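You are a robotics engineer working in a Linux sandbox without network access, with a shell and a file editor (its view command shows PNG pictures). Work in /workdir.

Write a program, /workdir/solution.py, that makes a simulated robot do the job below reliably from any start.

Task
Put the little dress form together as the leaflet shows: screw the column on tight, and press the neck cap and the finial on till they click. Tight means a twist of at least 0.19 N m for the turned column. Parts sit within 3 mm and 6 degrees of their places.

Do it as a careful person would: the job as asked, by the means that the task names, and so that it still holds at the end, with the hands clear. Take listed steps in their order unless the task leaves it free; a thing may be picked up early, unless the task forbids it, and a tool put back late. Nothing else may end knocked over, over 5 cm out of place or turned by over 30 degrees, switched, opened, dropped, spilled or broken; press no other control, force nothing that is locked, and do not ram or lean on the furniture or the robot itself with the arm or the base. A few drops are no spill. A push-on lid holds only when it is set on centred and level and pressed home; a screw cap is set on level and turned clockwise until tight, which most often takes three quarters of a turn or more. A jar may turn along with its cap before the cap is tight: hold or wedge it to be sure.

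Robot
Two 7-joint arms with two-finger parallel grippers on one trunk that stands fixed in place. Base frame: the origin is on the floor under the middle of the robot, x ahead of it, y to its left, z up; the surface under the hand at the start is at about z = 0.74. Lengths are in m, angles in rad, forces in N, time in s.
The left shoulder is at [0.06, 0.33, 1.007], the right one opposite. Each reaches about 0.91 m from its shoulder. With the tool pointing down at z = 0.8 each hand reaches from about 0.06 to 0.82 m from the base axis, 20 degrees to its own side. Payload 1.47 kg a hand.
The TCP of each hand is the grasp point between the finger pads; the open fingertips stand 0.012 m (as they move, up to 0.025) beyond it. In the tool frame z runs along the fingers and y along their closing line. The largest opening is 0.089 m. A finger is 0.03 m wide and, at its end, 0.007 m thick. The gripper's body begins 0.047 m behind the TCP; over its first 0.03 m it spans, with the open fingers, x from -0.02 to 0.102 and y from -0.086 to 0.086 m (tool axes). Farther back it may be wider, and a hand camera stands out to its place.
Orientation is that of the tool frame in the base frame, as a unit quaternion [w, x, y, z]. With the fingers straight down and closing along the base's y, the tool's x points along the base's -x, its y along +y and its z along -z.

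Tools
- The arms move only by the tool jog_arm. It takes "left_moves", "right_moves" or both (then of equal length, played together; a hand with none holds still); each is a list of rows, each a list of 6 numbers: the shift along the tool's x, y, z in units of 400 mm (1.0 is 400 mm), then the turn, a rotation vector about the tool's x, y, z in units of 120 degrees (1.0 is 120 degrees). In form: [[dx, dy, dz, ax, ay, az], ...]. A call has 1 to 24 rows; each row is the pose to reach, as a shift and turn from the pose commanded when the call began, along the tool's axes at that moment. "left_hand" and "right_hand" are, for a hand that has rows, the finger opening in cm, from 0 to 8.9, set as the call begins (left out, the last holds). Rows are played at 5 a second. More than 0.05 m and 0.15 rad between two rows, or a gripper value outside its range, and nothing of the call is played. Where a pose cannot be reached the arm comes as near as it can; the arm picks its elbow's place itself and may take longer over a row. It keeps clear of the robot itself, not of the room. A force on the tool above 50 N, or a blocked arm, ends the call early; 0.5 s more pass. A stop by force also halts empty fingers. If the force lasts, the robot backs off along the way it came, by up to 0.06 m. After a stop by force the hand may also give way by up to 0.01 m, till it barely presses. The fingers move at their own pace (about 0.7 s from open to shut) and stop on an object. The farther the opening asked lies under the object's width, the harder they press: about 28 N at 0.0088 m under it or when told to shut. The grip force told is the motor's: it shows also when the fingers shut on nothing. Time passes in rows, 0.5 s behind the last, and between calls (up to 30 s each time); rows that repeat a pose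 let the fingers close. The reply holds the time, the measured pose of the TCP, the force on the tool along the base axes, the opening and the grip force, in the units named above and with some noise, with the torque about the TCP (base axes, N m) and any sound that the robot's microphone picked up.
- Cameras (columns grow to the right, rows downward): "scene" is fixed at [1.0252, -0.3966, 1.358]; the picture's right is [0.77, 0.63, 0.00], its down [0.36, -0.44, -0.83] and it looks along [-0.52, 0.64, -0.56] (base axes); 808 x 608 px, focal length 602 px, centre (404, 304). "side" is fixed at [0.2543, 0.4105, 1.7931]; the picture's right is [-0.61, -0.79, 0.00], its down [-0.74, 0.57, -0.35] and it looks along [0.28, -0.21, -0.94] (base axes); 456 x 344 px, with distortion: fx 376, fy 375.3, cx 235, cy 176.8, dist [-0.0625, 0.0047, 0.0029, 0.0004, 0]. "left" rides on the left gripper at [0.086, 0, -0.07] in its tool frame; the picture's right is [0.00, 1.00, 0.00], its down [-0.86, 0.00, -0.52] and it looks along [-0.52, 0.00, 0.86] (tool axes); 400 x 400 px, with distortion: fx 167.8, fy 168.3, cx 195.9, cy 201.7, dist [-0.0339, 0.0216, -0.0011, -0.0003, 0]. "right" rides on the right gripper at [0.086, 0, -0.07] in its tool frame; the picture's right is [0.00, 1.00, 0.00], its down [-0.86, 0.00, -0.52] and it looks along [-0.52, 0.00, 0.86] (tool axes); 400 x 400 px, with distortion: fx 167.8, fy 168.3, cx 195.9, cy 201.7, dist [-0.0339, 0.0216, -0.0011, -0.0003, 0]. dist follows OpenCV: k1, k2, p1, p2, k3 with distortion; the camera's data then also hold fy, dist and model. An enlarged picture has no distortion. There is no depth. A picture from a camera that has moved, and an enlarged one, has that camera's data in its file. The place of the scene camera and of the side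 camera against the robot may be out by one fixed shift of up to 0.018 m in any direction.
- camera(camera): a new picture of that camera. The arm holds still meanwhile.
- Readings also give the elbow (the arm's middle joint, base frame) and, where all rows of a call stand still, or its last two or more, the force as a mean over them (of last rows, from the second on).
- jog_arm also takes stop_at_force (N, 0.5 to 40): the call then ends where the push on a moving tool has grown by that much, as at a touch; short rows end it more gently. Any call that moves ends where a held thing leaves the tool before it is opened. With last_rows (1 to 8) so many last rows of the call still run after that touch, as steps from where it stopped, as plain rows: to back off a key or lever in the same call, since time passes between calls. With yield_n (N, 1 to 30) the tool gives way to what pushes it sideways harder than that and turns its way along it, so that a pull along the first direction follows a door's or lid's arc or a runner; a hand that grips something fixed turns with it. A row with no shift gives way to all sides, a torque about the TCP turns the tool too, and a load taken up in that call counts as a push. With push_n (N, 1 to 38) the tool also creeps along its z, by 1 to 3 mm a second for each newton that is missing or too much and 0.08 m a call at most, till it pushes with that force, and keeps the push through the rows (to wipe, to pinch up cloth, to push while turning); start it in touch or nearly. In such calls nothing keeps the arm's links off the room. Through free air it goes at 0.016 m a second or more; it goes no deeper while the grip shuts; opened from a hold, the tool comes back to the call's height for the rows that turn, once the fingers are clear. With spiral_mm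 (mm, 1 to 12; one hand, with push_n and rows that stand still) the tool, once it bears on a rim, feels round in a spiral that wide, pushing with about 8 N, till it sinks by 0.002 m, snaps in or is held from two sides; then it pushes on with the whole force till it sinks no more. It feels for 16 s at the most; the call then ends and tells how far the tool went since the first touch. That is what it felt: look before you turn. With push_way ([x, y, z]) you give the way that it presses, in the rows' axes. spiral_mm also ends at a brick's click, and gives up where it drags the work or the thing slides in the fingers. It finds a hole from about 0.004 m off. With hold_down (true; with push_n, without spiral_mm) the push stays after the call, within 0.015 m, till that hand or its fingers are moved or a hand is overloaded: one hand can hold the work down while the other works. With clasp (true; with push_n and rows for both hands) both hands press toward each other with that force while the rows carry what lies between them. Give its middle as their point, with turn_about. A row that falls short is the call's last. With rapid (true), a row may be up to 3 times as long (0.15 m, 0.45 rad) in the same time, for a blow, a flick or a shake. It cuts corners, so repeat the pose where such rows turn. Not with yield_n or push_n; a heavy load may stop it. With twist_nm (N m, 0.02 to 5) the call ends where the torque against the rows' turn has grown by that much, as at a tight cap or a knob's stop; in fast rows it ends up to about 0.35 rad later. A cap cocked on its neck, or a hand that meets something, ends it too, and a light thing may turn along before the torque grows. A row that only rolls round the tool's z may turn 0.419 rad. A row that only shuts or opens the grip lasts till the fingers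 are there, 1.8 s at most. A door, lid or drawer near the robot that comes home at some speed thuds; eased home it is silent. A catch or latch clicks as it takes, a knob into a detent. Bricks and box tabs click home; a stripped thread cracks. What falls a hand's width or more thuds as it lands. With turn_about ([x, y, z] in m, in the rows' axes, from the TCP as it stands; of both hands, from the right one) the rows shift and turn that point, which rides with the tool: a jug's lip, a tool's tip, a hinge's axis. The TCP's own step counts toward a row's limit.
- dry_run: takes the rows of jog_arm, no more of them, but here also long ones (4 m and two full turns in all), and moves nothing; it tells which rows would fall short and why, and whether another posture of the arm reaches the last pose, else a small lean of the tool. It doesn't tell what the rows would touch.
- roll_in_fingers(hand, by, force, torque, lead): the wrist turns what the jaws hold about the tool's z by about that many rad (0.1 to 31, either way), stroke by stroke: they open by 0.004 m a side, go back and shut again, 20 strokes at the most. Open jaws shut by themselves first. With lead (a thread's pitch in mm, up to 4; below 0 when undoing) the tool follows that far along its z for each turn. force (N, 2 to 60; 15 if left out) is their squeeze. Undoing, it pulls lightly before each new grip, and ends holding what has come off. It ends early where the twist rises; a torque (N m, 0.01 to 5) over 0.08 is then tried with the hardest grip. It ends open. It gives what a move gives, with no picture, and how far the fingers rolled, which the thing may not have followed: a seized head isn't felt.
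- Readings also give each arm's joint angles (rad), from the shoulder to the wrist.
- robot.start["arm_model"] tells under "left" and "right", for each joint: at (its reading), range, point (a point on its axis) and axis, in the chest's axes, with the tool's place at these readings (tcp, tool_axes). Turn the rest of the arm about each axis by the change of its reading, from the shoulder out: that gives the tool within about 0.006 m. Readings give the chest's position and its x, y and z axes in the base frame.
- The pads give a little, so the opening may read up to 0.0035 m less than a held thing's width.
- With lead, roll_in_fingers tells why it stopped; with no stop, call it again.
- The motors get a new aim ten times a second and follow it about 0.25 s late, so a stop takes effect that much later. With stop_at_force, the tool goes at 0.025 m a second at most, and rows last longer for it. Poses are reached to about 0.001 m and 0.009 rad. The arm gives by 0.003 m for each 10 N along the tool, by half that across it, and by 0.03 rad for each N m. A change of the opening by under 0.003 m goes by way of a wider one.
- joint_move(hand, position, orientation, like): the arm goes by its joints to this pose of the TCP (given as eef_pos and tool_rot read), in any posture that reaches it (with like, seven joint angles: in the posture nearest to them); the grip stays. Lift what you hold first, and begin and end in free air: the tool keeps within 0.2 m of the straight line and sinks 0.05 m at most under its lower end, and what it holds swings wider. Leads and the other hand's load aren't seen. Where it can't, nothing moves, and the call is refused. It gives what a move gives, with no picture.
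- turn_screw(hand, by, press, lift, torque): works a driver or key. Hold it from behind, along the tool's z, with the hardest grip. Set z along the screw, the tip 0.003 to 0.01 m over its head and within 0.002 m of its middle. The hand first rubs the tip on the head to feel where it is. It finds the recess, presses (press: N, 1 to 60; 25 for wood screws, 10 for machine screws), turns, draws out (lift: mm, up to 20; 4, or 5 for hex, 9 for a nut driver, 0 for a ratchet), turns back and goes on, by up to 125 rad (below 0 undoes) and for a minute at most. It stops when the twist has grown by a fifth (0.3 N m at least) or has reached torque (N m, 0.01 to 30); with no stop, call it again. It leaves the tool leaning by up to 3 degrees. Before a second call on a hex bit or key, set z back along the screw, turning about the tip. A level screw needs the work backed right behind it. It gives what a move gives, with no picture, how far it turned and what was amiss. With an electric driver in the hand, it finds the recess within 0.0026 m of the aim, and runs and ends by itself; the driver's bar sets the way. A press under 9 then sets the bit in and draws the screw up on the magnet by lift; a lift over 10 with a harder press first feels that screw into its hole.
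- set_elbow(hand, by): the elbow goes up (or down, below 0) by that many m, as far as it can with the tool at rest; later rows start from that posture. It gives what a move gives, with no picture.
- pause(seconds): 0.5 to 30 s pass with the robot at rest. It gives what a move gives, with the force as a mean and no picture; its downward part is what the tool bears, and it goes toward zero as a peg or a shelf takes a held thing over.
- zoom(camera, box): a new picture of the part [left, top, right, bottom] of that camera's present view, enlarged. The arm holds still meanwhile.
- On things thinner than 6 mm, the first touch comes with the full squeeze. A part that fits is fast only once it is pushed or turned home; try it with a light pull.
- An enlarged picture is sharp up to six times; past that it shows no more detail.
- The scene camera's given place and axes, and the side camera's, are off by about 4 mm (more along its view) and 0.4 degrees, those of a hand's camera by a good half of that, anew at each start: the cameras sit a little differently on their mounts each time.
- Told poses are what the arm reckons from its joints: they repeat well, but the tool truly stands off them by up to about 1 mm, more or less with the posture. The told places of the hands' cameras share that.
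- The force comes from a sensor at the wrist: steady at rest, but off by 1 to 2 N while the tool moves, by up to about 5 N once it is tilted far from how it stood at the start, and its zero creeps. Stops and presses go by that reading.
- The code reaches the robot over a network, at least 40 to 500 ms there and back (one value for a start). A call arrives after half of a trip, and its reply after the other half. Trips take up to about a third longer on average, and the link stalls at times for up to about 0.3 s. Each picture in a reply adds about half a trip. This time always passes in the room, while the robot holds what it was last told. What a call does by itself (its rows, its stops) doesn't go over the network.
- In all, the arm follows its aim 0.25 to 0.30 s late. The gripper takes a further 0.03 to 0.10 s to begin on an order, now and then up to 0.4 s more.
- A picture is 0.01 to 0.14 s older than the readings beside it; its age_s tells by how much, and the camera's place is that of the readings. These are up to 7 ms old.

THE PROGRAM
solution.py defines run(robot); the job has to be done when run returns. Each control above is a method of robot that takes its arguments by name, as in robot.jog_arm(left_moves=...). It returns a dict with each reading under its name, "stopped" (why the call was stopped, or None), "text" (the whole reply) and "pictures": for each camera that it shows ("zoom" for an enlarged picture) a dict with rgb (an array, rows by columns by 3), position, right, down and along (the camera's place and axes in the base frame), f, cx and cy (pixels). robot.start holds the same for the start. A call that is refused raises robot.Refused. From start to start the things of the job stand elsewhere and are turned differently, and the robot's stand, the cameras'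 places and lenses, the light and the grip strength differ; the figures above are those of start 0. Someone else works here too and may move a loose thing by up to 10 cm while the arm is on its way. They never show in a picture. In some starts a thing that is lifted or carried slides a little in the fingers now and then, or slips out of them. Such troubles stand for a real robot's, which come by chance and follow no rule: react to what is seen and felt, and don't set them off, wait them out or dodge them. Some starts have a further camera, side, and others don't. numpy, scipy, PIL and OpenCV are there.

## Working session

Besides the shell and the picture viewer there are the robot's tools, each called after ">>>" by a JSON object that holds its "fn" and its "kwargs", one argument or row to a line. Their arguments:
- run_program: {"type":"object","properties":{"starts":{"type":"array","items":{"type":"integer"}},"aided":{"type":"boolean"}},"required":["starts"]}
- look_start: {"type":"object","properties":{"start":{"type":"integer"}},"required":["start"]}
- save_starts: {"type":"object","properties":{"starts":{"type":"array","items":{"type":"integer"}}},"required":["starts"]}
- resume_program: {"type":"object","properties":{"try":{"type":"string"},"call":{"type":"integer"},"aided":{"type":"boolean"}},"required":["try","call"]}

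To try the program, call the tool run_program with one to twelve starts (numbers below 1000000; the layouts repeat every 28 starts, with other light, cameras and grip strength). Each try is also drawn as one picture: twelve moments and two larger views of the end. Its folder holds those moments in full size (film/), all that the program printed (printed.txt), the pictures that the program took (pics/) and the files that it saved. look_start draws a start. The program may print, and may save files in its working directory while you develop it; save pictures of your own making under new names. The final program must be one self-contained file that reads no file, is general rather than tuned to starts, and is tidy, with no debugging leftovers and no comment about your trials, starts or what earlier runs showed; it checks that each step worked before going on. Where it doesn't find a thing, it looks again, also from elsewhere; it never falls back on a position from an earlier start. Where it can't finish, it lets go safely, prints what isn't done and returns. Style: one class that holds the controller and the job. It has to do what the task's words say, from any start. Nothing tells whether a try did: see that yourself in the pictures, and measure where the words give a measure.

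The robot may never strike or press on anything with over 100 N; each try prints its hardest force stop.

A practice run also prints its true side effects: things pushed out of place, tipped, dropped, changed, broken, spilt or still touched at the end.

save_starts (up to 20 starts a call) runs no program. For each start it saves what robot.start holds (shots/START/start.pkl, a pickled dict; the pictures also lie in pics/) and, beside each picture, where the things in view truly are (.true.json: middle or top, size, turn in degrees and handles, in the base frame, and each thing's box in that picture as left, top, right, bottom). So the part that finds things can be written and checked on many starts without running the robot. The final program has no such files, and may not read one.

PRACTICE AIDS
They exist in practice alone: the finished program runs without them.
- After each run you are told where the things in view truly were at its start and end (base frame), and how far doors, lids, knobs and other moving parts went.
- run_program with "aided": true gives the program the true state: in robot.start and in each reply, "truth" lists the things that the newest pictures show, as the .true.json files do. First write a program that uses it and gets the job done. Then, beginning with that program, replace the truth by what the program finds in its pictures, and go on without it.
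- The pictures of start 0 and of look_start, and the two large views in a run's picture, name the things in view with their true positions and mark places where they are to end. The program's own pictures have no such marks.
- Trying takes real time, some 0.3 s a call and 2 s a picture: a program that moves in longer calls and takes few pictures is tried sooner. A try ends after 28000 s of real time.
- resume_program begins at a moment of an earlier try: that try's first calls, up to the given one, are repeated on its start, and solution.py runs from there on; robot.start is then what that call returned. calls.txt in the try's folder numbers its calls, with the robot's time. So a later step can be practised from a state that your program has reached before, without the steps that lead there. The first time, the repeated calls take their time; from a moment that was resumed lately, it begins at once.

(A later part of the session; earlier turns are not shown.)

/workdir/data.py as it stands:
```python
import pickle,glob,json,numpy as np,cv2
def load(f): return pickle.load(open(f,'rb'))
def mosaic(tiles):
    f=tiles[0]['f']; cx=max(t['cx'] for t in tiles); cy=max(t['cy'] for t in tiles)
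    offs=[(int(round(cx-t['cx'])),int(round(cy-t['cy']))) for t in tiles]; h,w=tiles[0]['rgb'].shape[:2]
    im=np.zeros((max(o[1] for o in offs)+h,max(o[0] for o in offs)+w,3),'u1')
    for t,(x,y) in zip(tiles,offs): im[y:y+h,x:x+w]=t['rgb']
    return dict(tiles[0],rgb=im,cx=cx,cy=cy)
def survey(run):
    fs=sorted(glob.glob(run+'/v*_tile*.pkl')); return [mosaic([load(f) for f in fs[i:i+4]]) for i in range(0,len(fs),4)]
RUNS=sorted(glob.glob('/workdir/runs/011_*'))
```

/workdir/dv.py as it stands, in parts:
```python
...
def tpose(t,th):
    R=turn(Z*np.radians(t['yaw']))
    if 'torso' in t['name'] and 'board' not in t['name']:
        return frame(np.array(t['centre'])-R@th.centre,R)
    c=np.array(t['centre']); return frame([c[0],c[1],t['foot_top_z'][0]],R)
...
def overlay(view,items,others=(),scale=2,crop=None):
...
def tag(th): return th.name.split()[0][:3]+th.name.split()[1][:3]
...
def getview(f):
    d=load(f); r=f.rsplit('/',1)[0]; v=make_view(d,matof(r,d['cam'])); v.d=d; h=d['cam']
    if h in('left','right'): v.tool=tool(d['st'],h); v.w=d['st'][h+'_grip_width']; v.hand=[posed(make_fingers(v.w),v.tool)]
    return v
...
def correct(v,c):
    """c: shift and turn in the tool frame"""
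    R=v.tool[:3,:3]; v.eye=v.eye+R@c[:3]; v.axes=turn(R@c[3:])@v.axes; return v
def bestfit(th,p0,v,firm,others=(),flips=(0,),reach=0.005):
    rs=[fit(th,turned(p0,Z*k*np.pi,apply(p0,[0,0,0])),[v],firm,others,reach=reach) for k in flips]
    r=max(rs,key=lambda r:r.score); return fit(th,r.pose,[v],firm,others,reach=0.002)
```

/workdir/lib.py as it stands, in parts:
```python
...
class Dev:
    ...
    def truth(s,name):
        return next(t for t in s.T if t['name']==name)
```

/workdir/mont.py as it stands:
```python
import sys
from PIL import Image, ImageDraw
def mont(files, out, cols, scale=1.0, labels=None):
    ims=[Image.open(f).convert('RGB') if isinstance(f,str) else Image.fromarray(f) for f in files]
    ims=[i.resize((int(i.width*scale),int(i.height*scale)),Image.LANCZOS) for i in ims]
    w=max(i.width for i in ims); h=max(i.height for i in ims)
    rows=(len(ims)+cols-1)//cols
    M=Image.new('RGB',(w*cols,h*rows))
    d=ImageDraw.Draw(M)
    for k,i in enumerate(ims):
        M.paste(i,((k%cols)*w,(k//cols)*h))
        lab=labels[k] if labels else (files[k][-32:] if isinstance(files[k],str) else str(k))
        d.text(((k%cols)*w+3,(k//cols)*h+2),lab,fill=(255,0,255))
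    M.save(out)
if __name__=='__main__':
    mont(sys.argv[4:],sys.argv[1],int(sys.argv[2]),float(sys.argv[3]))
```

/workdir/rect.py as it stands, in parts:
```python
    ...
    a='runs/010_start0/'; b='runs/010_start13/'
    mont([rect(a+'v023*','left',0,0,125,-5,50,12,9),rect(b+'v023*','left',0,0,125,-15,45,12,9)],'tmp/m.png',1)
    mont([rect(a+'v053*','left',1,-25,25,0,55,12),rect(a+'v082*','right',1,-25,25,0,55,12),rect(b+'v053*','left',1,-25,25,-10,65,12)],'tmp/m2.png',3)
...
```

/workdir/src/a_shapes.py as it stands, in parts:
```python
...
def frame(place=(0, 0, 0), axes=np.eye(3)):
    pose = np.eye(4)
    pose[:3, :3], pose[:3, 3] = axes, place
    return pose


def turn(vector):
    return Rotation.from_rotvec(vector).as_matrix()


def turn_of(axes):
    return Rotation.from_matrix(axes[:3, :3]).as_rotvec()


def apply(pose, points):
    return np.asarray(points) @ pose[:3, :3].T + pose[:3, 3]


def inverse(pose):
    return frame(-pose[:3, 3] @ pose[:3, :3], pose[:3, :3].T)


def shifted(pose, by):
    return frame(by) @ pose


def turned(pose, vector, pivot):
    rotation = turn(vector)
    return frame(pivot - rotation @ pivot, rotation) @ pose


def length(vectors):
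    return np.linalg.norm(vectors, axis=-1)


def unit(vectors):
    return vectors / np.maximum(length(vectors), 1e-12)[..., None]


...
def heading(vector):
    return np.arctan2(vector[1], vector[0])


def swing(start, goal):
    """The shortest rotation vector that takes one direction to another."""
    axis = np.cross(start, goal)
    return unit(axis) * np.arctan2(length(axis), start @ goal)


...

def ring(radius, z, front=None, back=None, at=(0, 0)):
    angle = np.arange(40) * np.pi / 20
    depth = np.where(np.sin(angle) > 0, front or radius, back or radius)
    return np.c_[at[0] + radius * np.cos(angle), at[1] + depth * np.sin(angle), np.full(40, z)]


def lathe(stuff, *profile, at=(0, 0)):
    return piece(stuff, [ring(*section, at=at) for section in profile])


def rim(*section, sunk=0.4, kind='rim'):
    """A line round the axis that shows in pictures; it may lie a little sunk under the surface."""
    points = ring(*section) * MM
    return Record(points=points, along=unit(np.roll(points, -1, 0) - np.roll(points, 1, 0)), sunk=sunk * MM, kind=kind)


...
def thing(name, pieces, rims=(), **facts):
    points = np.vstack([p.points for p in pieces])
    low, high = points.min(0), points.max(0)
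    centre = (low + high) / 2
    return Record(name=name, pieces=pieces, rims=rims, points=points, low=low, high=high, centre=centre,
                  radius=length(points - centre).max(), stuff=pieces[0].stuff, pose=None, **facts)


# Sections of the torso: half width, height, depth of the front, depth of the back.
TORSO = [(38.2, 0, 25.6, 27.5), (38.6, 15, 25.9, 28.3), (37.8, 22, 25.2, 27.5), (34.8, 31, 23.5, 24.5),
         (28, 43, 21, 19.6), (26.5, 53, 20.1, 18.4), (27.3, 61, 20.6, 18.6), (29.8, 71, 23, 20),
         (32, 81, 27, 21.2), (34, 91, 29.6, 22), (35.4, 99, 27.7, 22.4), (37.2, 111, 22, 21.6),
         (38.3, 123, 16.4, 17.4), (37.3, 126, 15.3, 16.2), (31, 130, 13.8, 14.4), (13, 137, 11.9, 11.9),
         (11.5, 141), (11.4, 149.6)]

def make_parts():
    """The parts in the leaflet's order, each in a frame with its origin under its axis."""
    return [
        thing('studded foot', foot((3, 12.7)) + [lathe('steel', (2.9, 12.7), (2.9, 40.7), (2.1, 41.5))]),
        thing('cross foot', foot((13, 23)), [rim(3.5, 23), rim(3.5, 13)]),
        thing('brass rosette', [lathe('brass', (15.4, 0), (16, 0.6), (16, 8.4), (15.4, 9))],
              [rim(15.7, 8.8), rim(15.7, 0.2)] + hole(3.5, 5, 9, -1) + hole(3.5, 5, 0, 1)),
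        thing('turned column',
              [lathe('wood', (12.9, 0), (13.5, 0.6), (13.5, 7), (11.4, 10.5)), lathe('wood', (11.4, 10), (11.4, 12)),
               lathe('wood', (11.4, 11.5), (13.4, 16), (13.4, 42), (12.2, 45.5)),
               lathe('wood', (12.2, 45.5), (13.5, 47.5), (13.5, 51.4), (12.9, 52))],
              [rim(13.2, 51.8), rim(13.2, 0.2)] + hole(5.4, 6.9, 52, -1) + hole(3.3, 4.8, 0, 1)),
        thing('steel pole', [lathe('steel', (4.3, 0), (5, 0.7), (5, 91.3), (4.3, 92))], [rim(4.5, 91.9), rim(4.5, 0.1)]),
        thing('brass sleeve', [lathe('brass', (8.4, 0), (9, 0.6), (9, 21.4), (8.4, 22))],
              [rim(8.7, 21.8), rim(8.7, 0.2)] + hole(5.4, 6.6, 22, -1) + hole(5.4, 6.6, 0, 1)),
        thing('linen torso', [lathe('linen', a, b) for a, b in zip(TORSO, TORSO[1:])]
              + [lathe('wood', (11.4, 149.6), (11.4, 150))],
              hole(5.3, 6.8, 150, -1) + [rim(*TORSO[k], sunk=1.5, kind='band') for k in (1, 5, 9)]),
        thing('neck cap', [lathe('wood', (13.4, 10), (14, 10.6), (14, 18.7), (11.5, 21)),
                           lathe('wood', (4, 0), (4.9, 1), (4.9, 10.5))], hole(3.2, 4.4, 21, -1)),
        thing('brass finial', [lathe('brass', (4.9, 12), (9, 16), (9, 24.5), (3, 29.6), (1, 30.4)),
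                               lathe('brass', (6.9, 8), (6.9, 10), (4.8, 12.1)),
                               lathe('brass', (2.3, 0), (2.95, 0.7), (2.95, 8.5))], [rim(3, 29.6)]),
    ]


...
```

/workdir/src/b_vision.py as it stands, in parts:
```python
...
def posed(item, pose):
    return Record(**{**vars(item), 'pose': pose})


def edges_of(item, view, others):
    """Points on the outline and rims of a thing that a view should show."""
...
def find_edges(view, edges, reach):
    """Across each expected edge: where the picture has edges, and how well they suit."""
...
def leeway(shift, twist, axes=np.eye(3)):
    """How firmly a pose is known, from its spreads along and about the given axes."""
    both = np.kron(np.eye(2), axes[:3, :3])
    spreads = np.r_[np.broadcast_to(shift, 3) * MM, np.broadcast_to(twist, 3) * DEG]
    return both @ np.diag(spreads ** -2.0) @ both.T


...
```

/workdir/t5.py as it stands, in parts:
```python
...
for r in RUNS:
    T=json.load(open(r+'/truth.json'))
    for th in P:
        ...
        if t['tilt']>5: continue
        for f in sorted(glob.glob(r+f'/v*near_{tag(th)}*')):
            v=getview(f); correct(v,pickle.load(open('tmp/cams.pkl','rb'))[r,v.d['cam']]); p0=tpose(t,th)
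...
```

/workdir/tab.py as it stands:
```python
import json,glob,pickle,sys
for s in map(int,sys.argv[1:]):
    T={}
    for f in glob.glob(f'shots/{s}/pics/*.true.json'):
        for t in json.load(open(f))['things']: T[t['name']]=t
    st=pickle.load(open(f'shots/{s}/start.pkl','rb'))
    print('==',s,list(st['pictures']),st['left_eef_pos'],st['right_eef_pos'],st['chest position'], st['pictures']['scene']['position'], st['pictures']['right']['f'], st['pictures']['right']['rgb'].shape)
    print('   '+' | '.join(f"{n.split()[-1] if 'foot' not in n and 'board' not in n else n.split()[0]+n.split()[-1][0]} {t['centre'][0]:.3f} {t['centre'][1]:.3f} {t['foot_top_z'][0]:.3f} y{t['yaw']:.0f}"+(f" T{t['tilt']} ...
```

```bash
cd /workdir && python tab.py 0 1 2 3 4 5 6 7 8 9 10 11 12 13 | cut -c1-620; python - <<'E'
import pickle
st=pickle.load(open('/workdir/shots/0/start.pkl','rb'))
import pprint
pprint.pprint(st['arm_model'],width=200,compact=True)
print(st.keys())
print({k:v for k,v in st['pictures']['left'].items() if k!='rgb'})
E
```

```text
== 0 ['scene', 'right', 'left', 'side'] [0.2125, 0.5804, 1.0877] [0.4624, -0.0213, 1.0293] [-0.0002, 0.0002, 1.007] [ 1.0252 -0.3966  1.358 ] 167.8 (400, 400, 3)
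   studdedf 0.681 0.013 0.740 y43 | crossf 0.438 0.033 0.740 y-139 | rosette 0.650 0.372 0.737 y-21 T26 | pole 0.609 0.341 0.748 y-92 | sleeve 0.473 0.124 0.740 y74 | torso 0.596 -0.116 0.748 y106 | column 0.487 0.436 0.740 y79 | cap 0.717 -0.109 0.740 y-139 | finial 0.526 0.024 0.740 y125 | torsob 0.538 -0.186 0.740 y-106 | standb 0.544 0.277 0.740 y-92
== 1 ['scene', 'right', 'left', 'side'] [0.4227, 0.1879, 1.0684] [0.4222, -0.1896, 1.0389] [0.0001, -0.0002, 1.0071] [ 0.7358 -0.7205  1.4615] 167.8 (400, 400, 3)
   studdedf 0.452 -0.054 0.740 y25 | crossf 0.642 -0.062 0.740 y177 | rosette 0.565 0.023 0.740 y-131 | pole 0.654 0.347 0.748 y-96 | sleeve 0.568 0.120 0.740 y-89 | torso 0.684 0.011 0.740 y-76 | column 0.411 0.043 0.740 y62 | cap 0.567 -0.346 0.740 y-97 | finial 0.503 0.030 0.740 y28 | torsob 0.559 -0.213 0.740 y-91 | standb 0.586 0.288 0.740 y-96
== 2 ['scene', 'right', 'left', 'side'] [0.3897, 0.0354, 1.0537] [0.3916, -0.3629, 1.0537] [-0.0001, -0.0, 1.0071] [ 0.7555 -0.5806  1.5936] 167.8 (400, 400, 3)
   studdedf 0.481 -0.235 0.740 y-100 | crossf 0.507 0.195 0.748 y-110 | rosette 0.609 -0.090 0.740 y-138 | pole 0.671 0.163 0.748 y-121 | sleeve 0.751 -0.022 0.740 y-35 | torso 0.742 -0.186 0.740 y-106 | column 0.497 -0.087 0.740 y-85 | cap 0.576 -0.276 0.748 y98 | finial 0.749 -0.372 0.740 y136 | torsob 0.606 -0.338 0.740 y-92 | standb 0.584 0.137 0.740 y-121
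== 3 ['scene', 'right', 'left', 'side'] [0.4404, 0.1431, 1.0482] [0.4611, -0.2343, 1.0118] [0.0001, 0.0, 1.0069] [0.7967 0.5116 1.6983] 167.8 (400, 400, 3)
   studdedf 0.516 -0.068 0.740 y25 | crossf 0.570 0.042 0.740 y-164 | rosette 0.684 0.021 0.740 y-63 | pole 0.691 0.271 0.748 y-90 | sleeve 0.729 0.378 0.740 y-128 | torso 0.595 -0.424 0.740 y-117 | column 0.457 0.112 0.740 y57 | cap 0.589 -0.150 0.740 y119 | finial 0.526 -0.332 0.740 y99 | torsob 0.620 -0.255 0.740 y-90 | standb 0.628 0.206 0.740 y-90
== 4 ['scene', 'right', 'left', 'side'] [0.3818, 0.2609, 1.0924] [0.4547, -0.0855, 0.9975] [-0.0001, 0.0, 1.007] [ 0.5299 -0.6912  1.5558] 167.8 (400, 400, 3)
   studdedf 0.636 0.062 0.740 y68 | crossf 0.698 0.229 0.744 y86 T2 | rosette 0.629 0.374 0.737 y-51 T25 | pole 0.679 0.341 0.748 y-84 | sleeve 0.474 0.241 0.740 y88 | torso 0.622 -0.374 0.740 y116 | column 0.634 0.261 0.748 y-168 | cap 0.723 -0.217 0.740 y-40 | finial 0.641 -0.086 0.740 y-80 | torsob 0.620 -0.205 0.740 y-90 | standb 0.624 0.268 0.740 y-84
== 5 ['scene', 'right', 'left', 'side'] [0.4041, 0.2254, 1.0591] [0.4785, -0.1345, 0.9897] [0.0001, -0.0001, 1.0071] [ 0.6312 -0.7661  1.7712] 167.8 (400, 400, 3)
   studdedf 0.801 0.021 0.740 y-176 | crossf 0.568 0.271 0.748 y-41 | rosette 0.501 0.063 0.740 y75 | pole 0.684 0.350 0.748 y-90 | sleeve 0.685 0.437 0.740 y72 | torso 0.625 0.067 0.740 y44 | column 0.466 0.313 0.740 y106 | cap 0.749 -0.184 0.740 y-88 | finial 0.529 -0.102 0.740 y172 | torsob 0.592 -0.188 0.740 y-84 | standb 0.622 0.284 0.740 y-90
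== 6 ['scene', 'right', 'left', 'side'] [0.4398, 0.1445, 1.0087] [0.4182, -0.1979, 1.0846] [0.0, 0.0, 1.0069] [ 0.3468 -1.0587  1.633 ] 167.8 (400, 400, 3)
   studdedf 0.645 -0.113 0.740 y-88 | crossf 0.543 -0.075 0.740 y-172 | rosette 0.662 0.258 0.740 y165 | pole 0.660 0.177 0.748 y-91 | sleeve 0.590 -0.135 0.740 y75 | torso 0.517 -0.187 0.740 y108 | column 0.579 0.210 0.748 y-125 | cap 0.685 -0.448 0.740 y0 | finial 0.696 -0.166 0.740 y136 | standb 0.597 0.112 0.740 y-91 | torsob 0.595 -0.378 0.740 y-86
== 7 ['scene', 'right', 'left', 'side'] [0.4517, 0.2847, 1.0297] [0.3725, -0.1212, 1.0756] [-0.0, 0.0001, 1.007] [ 0.6312 -0.9359  2.1743] 167.8 (400, 400, 3)
   studdedf 0.734 0.031 0.740 y-9 | crossf 0.513 0.373 0.740 y38 | rosette 0.659 -0.049 0.740 y-63 | pole 0.674 0.333 0.748 y-88 | sleeve 0.459 0.150 0.740 y82 | torso 0.503 0.080 0.740 y-158 | column 0.598 0.252 0.748 y89 | cap 0.603 0.008 0.740 y-19 | finial 0.603 -0.166 0.748 y-39 | standb 0.615 0.265 0.740 y-88 | torsob 0.612 -0.190 0.740 y-101
== 8 ['scene', 'right', 'left', 'side'] [0.4443, 0.1282, 1.013] [0.4017, -0.2295, 1.0597] [-0.0, 0.0001, 1.0071] [ 0.3645 -0.5793  1.5091] 167.8 (400, 400, 3)
   studdedf 0.562 -0.095 0.740 y137 | crossf 0.544 0.204 0.740 y73 T3 | rosette 0.695 0.299 0.740 y-171 | pole 0.722 0.231 0.748 y-90 | sleeve 0.669 -0.011 0.740 y42 | torso 0.500 -0.221 0.734 y-97 T87 | column 0.723 0.003 0.740 y-173 | cap 0.757 -0.289 0.740 y92 | finial 0.567 -0.300 0.740 y69 | standb 0.660 0.165 0.740 y-90 | torsob 0.670 -0.305 0.740 y-90
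== 9 ['scene', 'right', 'left', 'side'] [0.4744, 0.1274, 1.0074] [0.4329, -0.1639, 1.0301] [-0.0001, -0.0001, 1.0071] [ 0.6826 -0.6109  1.4436] 167.8 (400, 400, 3)
   studdedf 0.569 -0.149 0.740 y10 | crossf 0.429 0.135 0.740 y58 T3 | rosette 0.500 0.013 0.740 y-104 | pole 0.622 0.231 0.748 y-90 | sleeve 0.633 0.017 0.740 y-50 | torso 0.698 -0.047 0.740 y4 | column 0.675 0.314 0.740 y155 | cap 0.610 -0.088 0.740 y-82 | finial 0.516 -0.257 0.748 y180 | standb 0.560 0.165 0.740 y-90 | torsob 0.531 -0.318 0.740 y-121 | leaflet 0.868 0.242 0.740 y-87
== 10 ['scene', 'right', 'left', 'side'] [0.4316, 0.1662, 1.0286] [0.4223, -0.1894, 1.0136] [-0.0001, 0.0, 1.0069] [ 0.8511 -0.5418  1.5795] 167.8 (400, 400, 3)
   studdedf 0.519 -0.050 0.740 y-9 | crossf 0.723 -0.191 0.740 y-179 | rosette 0.466 -0.151 0.740 y88 | pole 0.595 0.223 0.748 y-62 | sleeve 0.754 0.116 0.740 y-4 | torso 0.657 -0.277 0.748 y-142 | column 0.452 0.064 0.737 y-61 T90 | cap 0.482 -0.224 0.740 y151 | finial 0.519 -0.291 0.740 y60 | standb 0.571 0.136 0.740 y-62 | torsob 0.621 -0.338 0.740 y-89
== 11 ['scene', 'right', 'left', 'side'] [0.3994, 0.2339, 1.0935] [0.4503, -0.1065, 1.0076] [-0.0001, -0.0, 1.0068] [ 0.3309 -0.7509  1.4971] 167.8 (400, 400, 3)
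   studdedf 0.465 -0.085 0.740 y100 | crossf 0.595 0.044 0.740 y25 | rosette 0.432 0.303 0.740 y43 | pole 0.658 0.290 0.748 y-97 | sleeve 0.685 0.217 0.748 y-136 | torso 0.681 -0.378 0.740 y-54 | column 0.591 0.251 0.748 y-42 | cap 0.646 -0.049 0.740 y51 | finial 0.472 -0.366 0.740 y-134 | torsob 0.570 -0.255 0.740 y-90 | standb 0.589 0.231 0.740 y-97
== 12 ['scene', 'right', 'left', 'side'] [0.4061, 0.2224, 1.0737] [0.4267, -0.1798, 1.0205] [0.0001, -0.0001, 1.0071] [ 0.9807 -0.4559  1.6098] 167.8 (400, 400, 3)
   studdedf 0.636 -0.002 0.740 y-95 | crossf 0.813 0.016 0.740 y27 | rosette 0.696 0.364 0.740 y-70 | pole 0.711 0.283 0.748 y-88 | sleeve 0.510 -0.008 0.740 y-51 | torso 0.634 -0.350 0.748 y1 | column 0.691 -0.132 0.740 y95 | cap 0.720 -0.330 0.740 y-138 | finial 0.783 -0.174 0.740 y80 | torsob 0.649 -0.267 0.740 y-97 | standb 0.651 0.216 0.740 y-88
== 13 ['scene', 'right', 'left', 'side'] [0.5567, 0.3407, 1.0067] [0.3801, -0.0962, 1.0856] [0.0002, 0.0, 1.0068] [ 0.8868 -0.4792  1.4624] 167.8 (400, 400, 3)
   studdedf 0.546 0.113 0.740 y-48 | crossf 0.700 0.417 0.740 y-89 | rosette 0.724 0.147 0.740 y142 | pole 0.633 0.387 0.748 y-90 | sleeve 0.663 0.054 0.740 y-73 | torso 0.661 -0.088 0.748 y92 | column 0.479 0.451 0.740 y-1 | cap 0.755 -0.080 0.740 y5 | finial 0.603 -0.148 0.748 y80 | standb 0.570 0.321 0.740 y-90 | leaflet 0.920 0.403 0.740 y-107 | torsob 0.626 -0.154 0.740 y-92
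{'left': {'at': [-1.8223, -0.75992, 0.50911, 2.23053, 0.34331, 1.60378, 1.71548],
          'axis': [[0.0, 0.0, -1.0], [-0.9686, -0.2488, 0.0], [-0.1714, 0.6672, -0.7249], [-0.9336, 0.125, 0.3358], [-0.1436, -0.9892, -0.0309], [-0.9896, 0.1437, -0.0006], [-0.0003, 0.0022, 1.0]],
          'point': [[0.06, 0.33, 0.0], [0.06, 0.33, 0.0], [0.1102, 0.1345, 0.2124], [0.1267, 0.1731, 0.244], [0.2014, 0.5059, 0.3275], [0.2014, 0.5059, 0.3275], [0.2123, 0.5809, 0.2304]],
          'range': [[-3.05433, 3.05433], [-2.02458, 2.05949], [-3.05433, 3.05433], [-0.05236, 3.15905], [-3.05433, 3.05433], [-1.65806, 3.10669], [-3.05433, 3.05433]],
          'slides': [False, False, False, False, False, False, False],
          'tcp': [0.2124, 0.5805, 0.0806],
          'tool_axes': [[-1.0, -0.0004, -0.0003], [-0.0004, 1.0, -0.0022], [0.0003, -0.0022, -1.0]]},
 'right': {'at': [0.54873, 0.09634, 0.11135, 1.74795, -0.01117, 1.29748, -2.47889],
           'axis': [[0.0, 0.0, 1.0], [-0.5217, 0.8531, 0.0], [0.0821, 0.0502, 0.9954], [-0.6128, 0.7902, 0.0107], [0.7592, 0.5924, -0.2695], [-0.6152, 0.7884, -0.0001], [0.0004, 0.0002, -1.0]],
           'point': [[0.06, -0.33, 0.0], [0.06, -0.33, 0.0], [0.0841, -0.3153, 0.2916], [0.1253, -0.2832, 0.2866], [0.4024, -0.0681, 0.2689], [0.4024, -0.0681, 0.2689], [0.4623, -0.0214, 0.172]],
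           'range': [[-3.05433, 3.05433], [-2.02458, 2.05949], [-3.05433, 3.05433], [-0.05236, 3.15905], [-3.05433, 3.05433], [-1.65806, 3.10669], [-3.05433, 3.05433]],
           'slides': [False, False, False, False, False, False, False],
           'tcp': [0.4624, -0.0213, 0.0222],
           'tool_axes': [[-1.0, 0.0001, -0.0004], [0.0001, 1.0, 0.0002], [0.0004, 0.0002, -1.0]]}}
dict_keys(['stopped', 'text', 't', 'left_eef_pos', 'left_tool_rot', 'left_wrist_force', 'left_wrist_torque', 'left_grip_width', 'left_finger_force', 'left_joint angles', 'left_elbow', 'right_eef_pos', 'right_tool_rot', 'right_wrist_force', 'right_wrist_torque', 'right_grip_width', 'right_finger_force', 'right_joint angles', 'right_elbow', 'chest position', 'chest axes', 'pictures', 'arm_model'])
{'position': array([0.1286, 0.5814, 1.1585]), 'right': array([-1.0e-04,  1.0e+00, -2.6e-03]), 'down': array([0.856 , 0.0014, 0.5171]), 'along': array([ 0.5171, -0.0022, -0.856 ]), 'f': 167.8, 'cx': 195.9, 'cy': 201.7, 'fy': 168.3, 'dist': array([-0.0339,  0.0216, -0.0011, -0.0003,  0.    ]), 'model': 'radial', 'age_s': 0.119}
```

```bash
cd /workdir && cat > t6.py <<'E'
from dv import *
P=make_parts(); th=P[6]; L=pickle.load(open('tmp/torso.pkl','rb')); C=pickle.load(open('tmp/cams.pkl','rb'))
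print(len(L)); ims=[]
for f,pose in L[:16:2]:
    v=getview(f); correct(v,C[f.rsplit('/',1)[0],v.d['cam']]); ims.append(overlay(v,[posed(th,pose)],crop=480))
mont(ims,'tmp/a.png',4)
E
python t6.py; ls runs/010_start0 runs/010_start13 runs/006_start11 | tr '\n' ' '
```

```text
22
runs/006_start11: calls.txt film film.png pics printed.txt solution.py start.pkl v006_stufoo_pre.pkl v010_stufoo_at.pkl v012_stufoo_shut.pkl v014_stufoo_up.pkl v015_stufoo_sc.pkl v017_stufoo_hov.pkl v020_stufoo_low.pkl v021_stufoo_lowsc.pkl v026_stufoo_done.pkl v031_crofoo_pre.pkl v035_crofoo_at.pkl v037_crofoo_shut.pkl v039_crofoo_up.pkl v040_crofoo_sc.pkl v043_crofoo_hov.pkl v045_crofoo_low.pkl v046_crofoo_lowsc.pkl v051_crofoo_done.pkl v055_braros_pre.pkl v059_braros_at.pkl v061_braros_shut.pkl v063_braros_up.pkl v064_braros_sc.pkl v067_braros_hov.pkl v070_braros_low.pkl v071_braros_lowsc.pkl v076_braros_done.pkl v080_turcol_pre.pkl v084_turcol_at.pkl v086_turcol_shut.pkl v088_turcol_up.pkl v089_turcol_sc.pkl v091_turcol_hov.pkl v094_turcol_low.pkl v095_turcol_lowsc.pkl  runs/010_start0: calls.txt film film.png pics printed.txt solution.py start.pkl v007_crofoo_pre.pkl v011_crofoo_at.pkl v013_crofoo_shut.pkl v015_crofoo_up.pkl v016_crofoo_sc.pkl v021_crofoo_side1.pkl v022_crofoo_half.pkl v023_crofoo_half.pkl v024_hand.pkl v028_crofoo_side2.pkl v039_brafin_pre.pkl v043_brafin_at.pkl v045_brafin_shut.pkl v047_brafin_up.pkl v048_brafin_sc.pkl v053_brafin_side0.pkl v057_brafin_side2.pkl v068_neccap_pre.pkl v072_neccap_at.pkl v074_neccap_shut.pkl v076_neccap_up.pkl v077_neccap_sc.pkl v082_neccap_side0.pkl v083_hand.pkl v087_neccap_side2.pkl v098_lintor_pre.pkl v102_lintor_at.pkl v104_lintor_shut.pkl v106_lintor_up.pkl v107_lintor_sc.pkl v113_lintor_side0.pkl v117_lintor_side1.pkl v121_lintor_side2.pkl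  runs/010_start13: calls.txt film film.png pics printed.txt solution.py start.pkl v007_stufoo_pre.pkl v011_stufoo_at.pkl v013_stufoo_shut.pkl v015_stufoo_up.pkl v016_stufoo_sc.pkl v021_stufoo_side1.pkl v022_stufoo_half.pkl v023_stufoo_half.pkl v027_stufoo_side2.pkl v039_turcol_pre.pkl v043_turcol_at.pkl v045_turcol_shut.pkl v047_turcol_up.pkl v048_turcol_sc.pkl v053_turcol_side0.pkl v057_turcol_side2.pkl v068_brasle_pre.pkl v072_brasle_at.pkl v074_brasle_shut.pkl v076_brasle_up.pkl v077_brasle_sc.pkl v081_brasle_side0.pkl v085_brasle_side2.pkl v096_braros_pre.pkl v100_braros_at.pkl v102_braros_shut.pkl v104_braros_up.pkl v105_braros_sc.pkl v111_braros_side0.pkl v115_braros_side2.pkl v126_stepol_pre.pkl v130_stepol_at.pkl v132_stepol_shut.pkl v134_stepol_up.pkl v135_stepol_sc.pkl v139_stepol_side0.pkl v143_stepol_side2.pkl 
```

View /workdir/tmp/a.png

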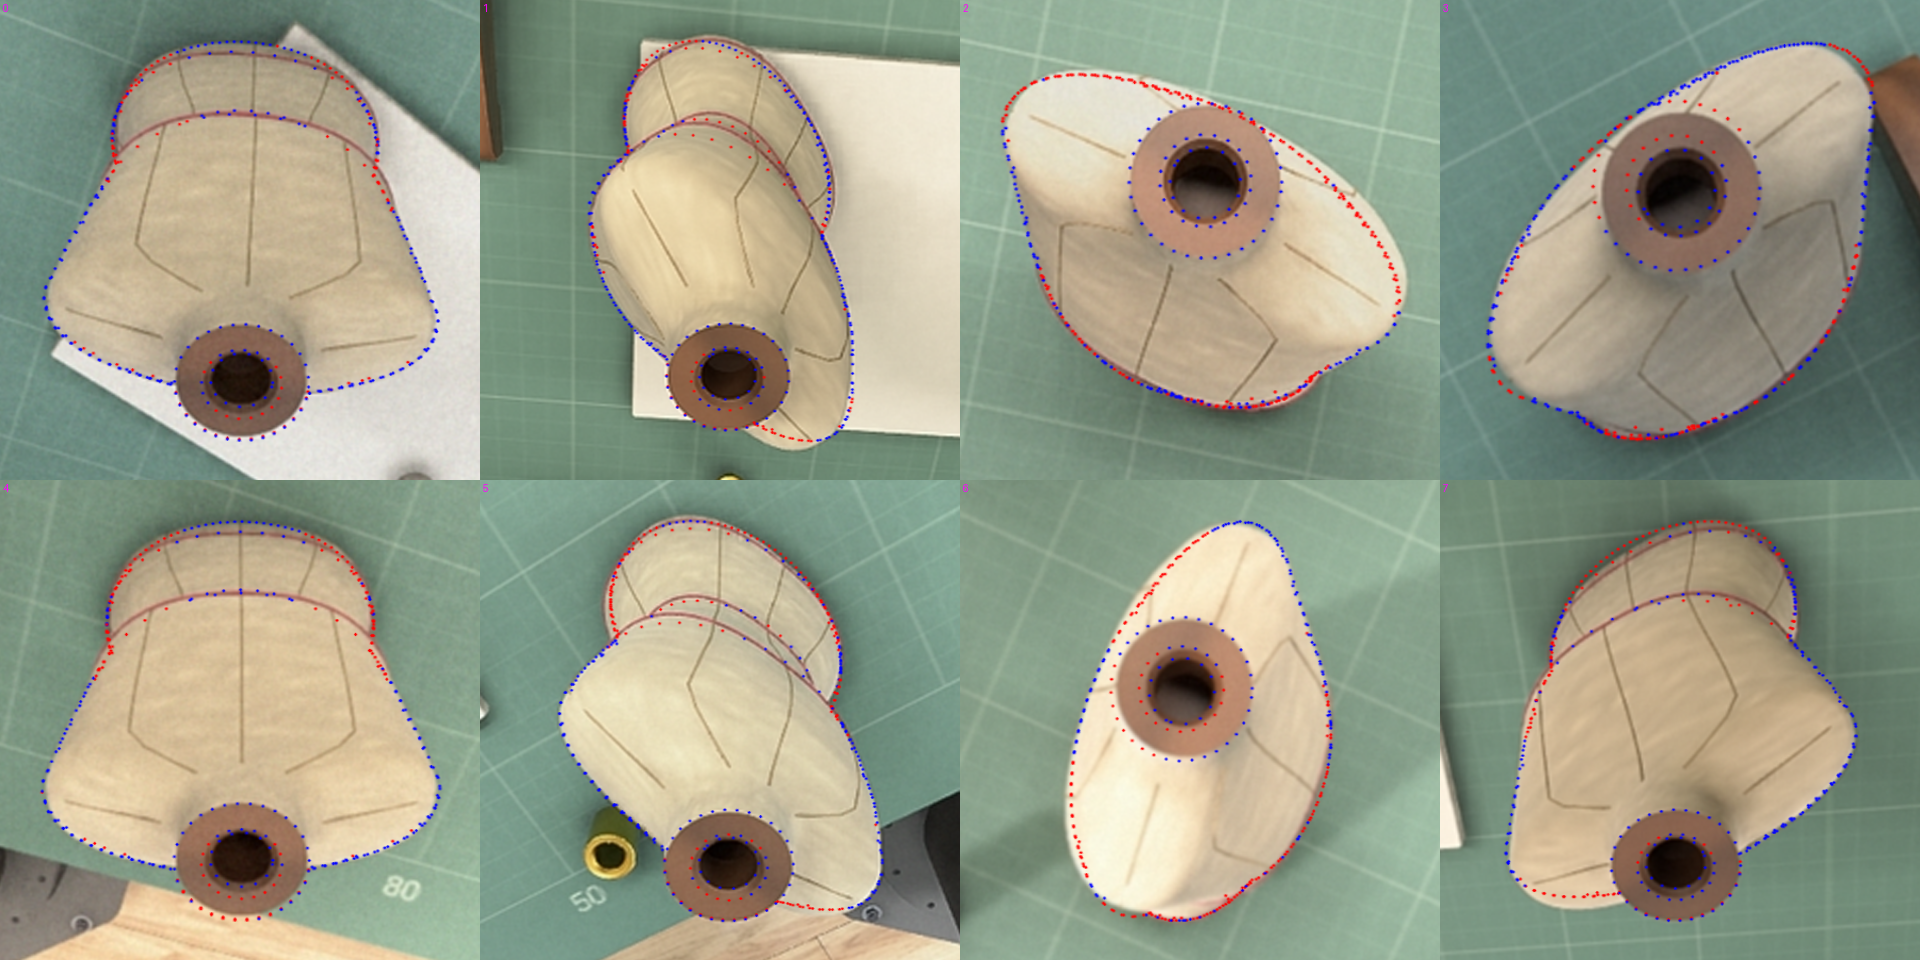

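```bash
cd /workdir && python - <<'E'
import re
s=open('src/a_shapes.py').read()
old=s[s.index("def ring("):s.index("def lathe(")]
new='''def ring(radius, z, depth=None, ahead=0, power=2, at=(0, 0)):
    """A section: a circle or, with a depth and a higher power, a full oval."""
    angle = np.arange(40) * np.pi / 20
    points = np.c_[np.cos(angle), np.sin(angle)]
    points /= (abs(points) ** power).sum(1, keepdims=True) ** (1 / power)
    return np.c_[points * (radius, depth or radius) + at + (0, ahead), np.full(40, z)]


'''
s=s.replace(old,new)
old=s[s.index("# Sections of the torso"):s.index("def make_parts")]
T=[(38.2, 0, 25.6, 27.5), (38.6, 15, 25.9, 28.3), (37.8, 22, 25.2, 27.5), (34.8, 31, 23.5, 24.5),
         (28, 43, 21, 19.6), (26.5, 53, 20.1, 18.4), (27.3, 61, 20.6, 18.6), (29.8, 71, 23, 20),
         (32, 81, 27, 21.2), (34, 91, 29.6, 22), (35.4, 99, 27.7, 22.4), (37.2, 111, 22, 21.6),
         (38.3, 123, 16.4, 17.4), (37.3, 126, 15.3, 16.2), (31, 130, 13.8, 14.4), (13, 137, 11.9, 11.9)]
T2=[(a,z,round((f+b)/2,1),round((f-b)/2,1),2.4 if z<135 else 2) for a,z,f,b in T]+[(11.5,141),(11.4,149.6)]
s=s.replace(old,"# Sections of the torso: half width, height, half depth, set ahead, fullness.\nTORSO = "+repr(T2)+"\n\n\n")
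open('src/a_shapes.py','w').write(s)
E
cat > tune.py <<'E'
from dv import *
CAM=pickle.load(open('tmp/cams.pkl','rb'))
def gather(th,which=('near',)):
    G=[]
    for r in RUNS:
        t=json.load(open(r+'/truth.json'))[th.name]
        if t['tilt']>5: continue
        for f in sorted(glob.glob(r+f'/v*near_{tag(th)}*')):
            v=getview(f); correct(v,CAM[r,v.d['cam']]); p0=tpose(t,th)
            res=bestfit(th,p0,v,leeway((3,3,0.7),(0.3,0.3,3)),flips=(0,1) if 'torso' in th.name else (0,),reach=0.003)
            G.append(Record(v=v,pose=res.pose,p0=frame(p0[:3,3],turn(Z*heading(res.pose[:3,0]))),firm=leeway((1.2,1.2,0.7),(0.3,0.3,10)),f=f,others=()))
    return G
def refine(build,x0,sig,G,iters=5,smooth=None,reach=(0.0015,0.0008)):
    x=np.array(x0,float); x0=x.copy(); n=len(x)
    for it in range(iters):
        th=build(x); alt=[build(x+0.02*e) for e in np.eye(n)]
        H=np.diag(1/np.array(sig,float)**2); g=-H@(x-x0); ss=[]; blocks=[]
        if smooth is not None: H=H+smooth.T@smooth; g=g-smooth.T@smooth@(x-x0)
        for o in G:
            e=edges_of(posed(th,o.pose),o.v,o.others)
            if e is None: blocks.append(None); continue
            rc=reach[0] if it<iters-2 else reach[1]
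            pl,w,pixel=find_edges(o.v,e,rc*1.5); ww=w*np.exp(-0.5*(pl/rc)**2); b=np.arange(len(pl)),ww.argmax(1); res=pl[b]*1000; w=ww[b]
            loc=apply(inverse(o.pose),e.spots); out=e.out@o.pose[:3,:3]; J=np.zeros((len(res),n))
            isr=np.isin(e.stuff,('rim','band'))
            if (~isr).any():
                k=np.flatnonzero(~isr); sup=lambda f:np.stack([(p.points@out[k].T).max(0) for p in f.pieces],1)
                s0=sup(th); ins=np.stack([(loc[k]@p.planes[:,:3].T+p.planes[:,3]).max(1) for p in th.pieces],1)
                j=(abs(s0-(loc[k]*out[k]).sum(1)[:,None])+abs(ins)).argmin(1); ii=np.arange(len(k))
                for q,a in enumerate(alt): J[k,q]=(sup(a)[ii,j]-s0[ii,j])*1000/0.02
            if isr.any():
                k=np.flatnonzero(isr); pts=np.vstack([r.points for r in th.rims]); j=length(loc[k][:,None]-pts).argmin(1)
                for q,a in enumerate(alt): J[k,q]=((np.vstack([r.points for r in a.rims])[j]-pts[j])*out[k]).sum(1)*1000/0.02
            c=apply(o.pose,th.centre); L=np.c_[e.out,np.cross(e.spots-c,e.out)]*1000
            W=w*min(1,e.spacing/0.004)/(0.2**2+(600*pixel)**2)
            d=np.r_[c-apply(o.p0,th.centre),turn_of(o.pose[:3,:3]@o.p0[:3,:3].T)]
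            if not any(k in th.name for k in('foot','torso')): d[5]=0
            A=(L.T*W)@L+o.firm; B=(L.T*W)@J; r=(L.T*W)@res-o.firm@d; Ai=np.linalg.inv(A)
            H+=(J.T*W)@J-B.T@Ai@B; g+=(J.T*W)@res-B.T@Ai@r; blocks.append((Ai,B,r,c)); ss.append((np.sqrt(np.average(res**2,weights=w+1e-9)),w.mean()))
        dx=np.linalg.solve(H,g); x+=dx
        for o,bk in zip(G,blocks):
            if bk: s=bk[0]@(bk[2]-bk[1]@dx); o.pose=shifted(turned(o.pose,s[3:],bk[3]),s[:3])
        print(it,'rms,w',np.mean(ss,0).round(3),'step',abs(dx).max().round(2))
    return x,np.sqrt(np.diag(np.linalg.inv(H)))
def report(th,G):
    sc=[];dep=[];tl=[]
    for o in G:
        r=fit(th,o.pose,[o.v],leeway(4,(2,2,3)),o.others,reach=0.0015); X0=apply(o.p0,th.centre); sc.append(r.score)
        dep.append((apply(r.pose,th.centre)-X0)@unit(X0-o.v.eye)*1000); tl.append(np.degrees(length(swing(r.pose[:3,2],o.p0[:3,2]))))
    print(th.name,'score',np.percentile(sc,[0,50,100]).round(2),'depth mm',np.percentile(dep,[10,50,90]).round(2),'tilt',np.percentile(tl,[50,90]).round(2))
E
cat > t7.py <<'E'
from tune import *
th=make_parts()[6]; G=gather(th)
for f in sorted(glob.glob('runs/010_start0/v*lintor_side*')):
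    d=load(f); print(f,d['cam'],d['rgb'].shape,[ (t['centre'],t['yaw'],t['tilt']) for t in d['st']['truth'] if t['name']=='linen torso'])
mont([load(f)['rgb'] for f in sorted(glob.glob('runs/010_start0/v*lintor_side*'))],'tmp/a.png',3)
S=TORSO[:16]; zs=[s[1] for s in S]
def sections(x):
    a,b,c=x[:48].reshape(3,16); n=x[48]
    return [(a[i],zs[i],b[i],c[i],n if zs[i]<135 else 2) for i in range(16)]+[(x[49],141),(x[50],149.6)]
def build(x):
    T=sections(x)
    at=lambda z:tuple(np.interp(z,zs,[s[k] for s in T[:16]])+(x[56] if k in(0,2) else 0) for k in range(5))
    return thing('linen torso',[lathe('linen',a,b) for a,b in zip(T,T[1:])]+[lathe('wood',(x[50],149.6),(x[50],150))],
       [rim(x[51],150-x[52]+x[51],sunk=2.2),rim(x[52],150)]+[rim(*at(z),sunk=1.5,kind='band') for z in x[53:56]])
x0=np.r_[[s[0] for s in S],[s[2] for s in S],[s[3] for s in S],2.4,11.5,11.4,5.3,6.6,15,53,91,0]
sig=np.r_[[1]*48,.3,.3,.3,.2,.2,2,2,2,.001]
D=np.diff(np.eye(16),axis=0)/0.4; sm=np.zeros((45,len(x0)))
for k in range(3): sm[15*k:15*k+15,16*k:16*k+16]=D
x,s=refine(build,x0,sig,G,8,sm)
print([tuple(round(float(v),1) for v in t) for t in sections(x)],x[48:].round(2),s.round(2)); report(build(x),G)
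pickle.dump(x,open('tmp/torx.pkl','wb'))
mont([overlay(o.v,[posed(build(x),o.pose)],crop=400) for o in G[:16:2]],'tmp/m.png',4)
E
time python t7.py
```

```text
runs/010_start0/v113_lintor_side0.pkl scene (608, 808, 3) [([0.577, -0.077, 0.923], -35.0, 31)]
runs/010_start0/v117_lintor_side1.pkl scene (608, 808, 3) [([0.578, -0.077, 0.924], 55.0, 31)]
runs/010_start0/v121_lintor_side2.pkl scene (608, 808, 3) [([0.604, -0.094, 0.956], 55.0, 60)]
0 rms,w [0.47 0.65] step 0.87
1 rms,w [0.426 0.666] step 1.0
2 rms,w [0.402 0.674] step 0.61
3 rms,w [0.4   0.675] step 2.27
4 rms,w [0.413 0.674] step 2.25
5 rms,w [0.411 0.672] step 2.88
6 rms,w [0.343 0.621] step 2.43
7 rms,w [0.331 0.624] step 0.69
[(35.6, 0.0, 25.1, -1.6, 2.4), (38.2, 15.0, 27.4, -1.9, 2.4), (37.9, 22.0, 27.6, -1.4, 2.4), (34.6, 31.0, 24.6, -1.1, 2.4), (28.0, 43.0, 20.6, -0.0, 2.4), (26.6, 53.0, 19.4, 0.0, 2.4), (27.0, 61.0, 19.7, 0.2, 2.4), (29.0, 71.0, 21.7, 0.7, 2.4), (31.2, 81.0, 24.4, 2.2, 2.4), (34.0, 91.0, 26.8, 3.4, 2.4), (34.8, 99.0, 25.6, 1.9, 2.4), (37.5, 111.0, 21.9, -0.3, 2.4), (38.7, 123.0, 17.2, -0.8, 2.4), (37.6, 126.0, 15.6, -0.7, 2.4), (31.5, 130.0, 13.8, -0.8, 2.4), (13.5, 137.0, 11.5, -0.1, 2.0), (11.6, 141.0), (11.4, 149.6)] [ 2.39 11.6  11.44  5.21  6.15 14.33 54.08 91.38  0.  ] [0.1  0.05 0.05 0.17 0.29 0.12 0.28 0.23 0.19 0.05 0.06 0.05 0.04 0.05
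 0.21 0.37 0.08 0.05 0.05 0.26 0.31 0.16 0.29 0.25 0.2  0.05 0.05 0.05
 0.05 0.05 0.08 0.16 0.1  0.08 0.08 0.22 0.3  0.1  0.28 0.27 0.23 0.05
 0.05 0.04 0.04 0.04 0.07 0.18 0.01 0.18 0.02 0.03 0.03 0.24 0.44 0.11
 0.  ]
linen torso score [0.42 0.59 0.69] depth mm [-1.11 -0.53  0.04] tilt [0.44 0.86]
real	0m23.335s
user	0m32.671s
sys	0m0.216s
```

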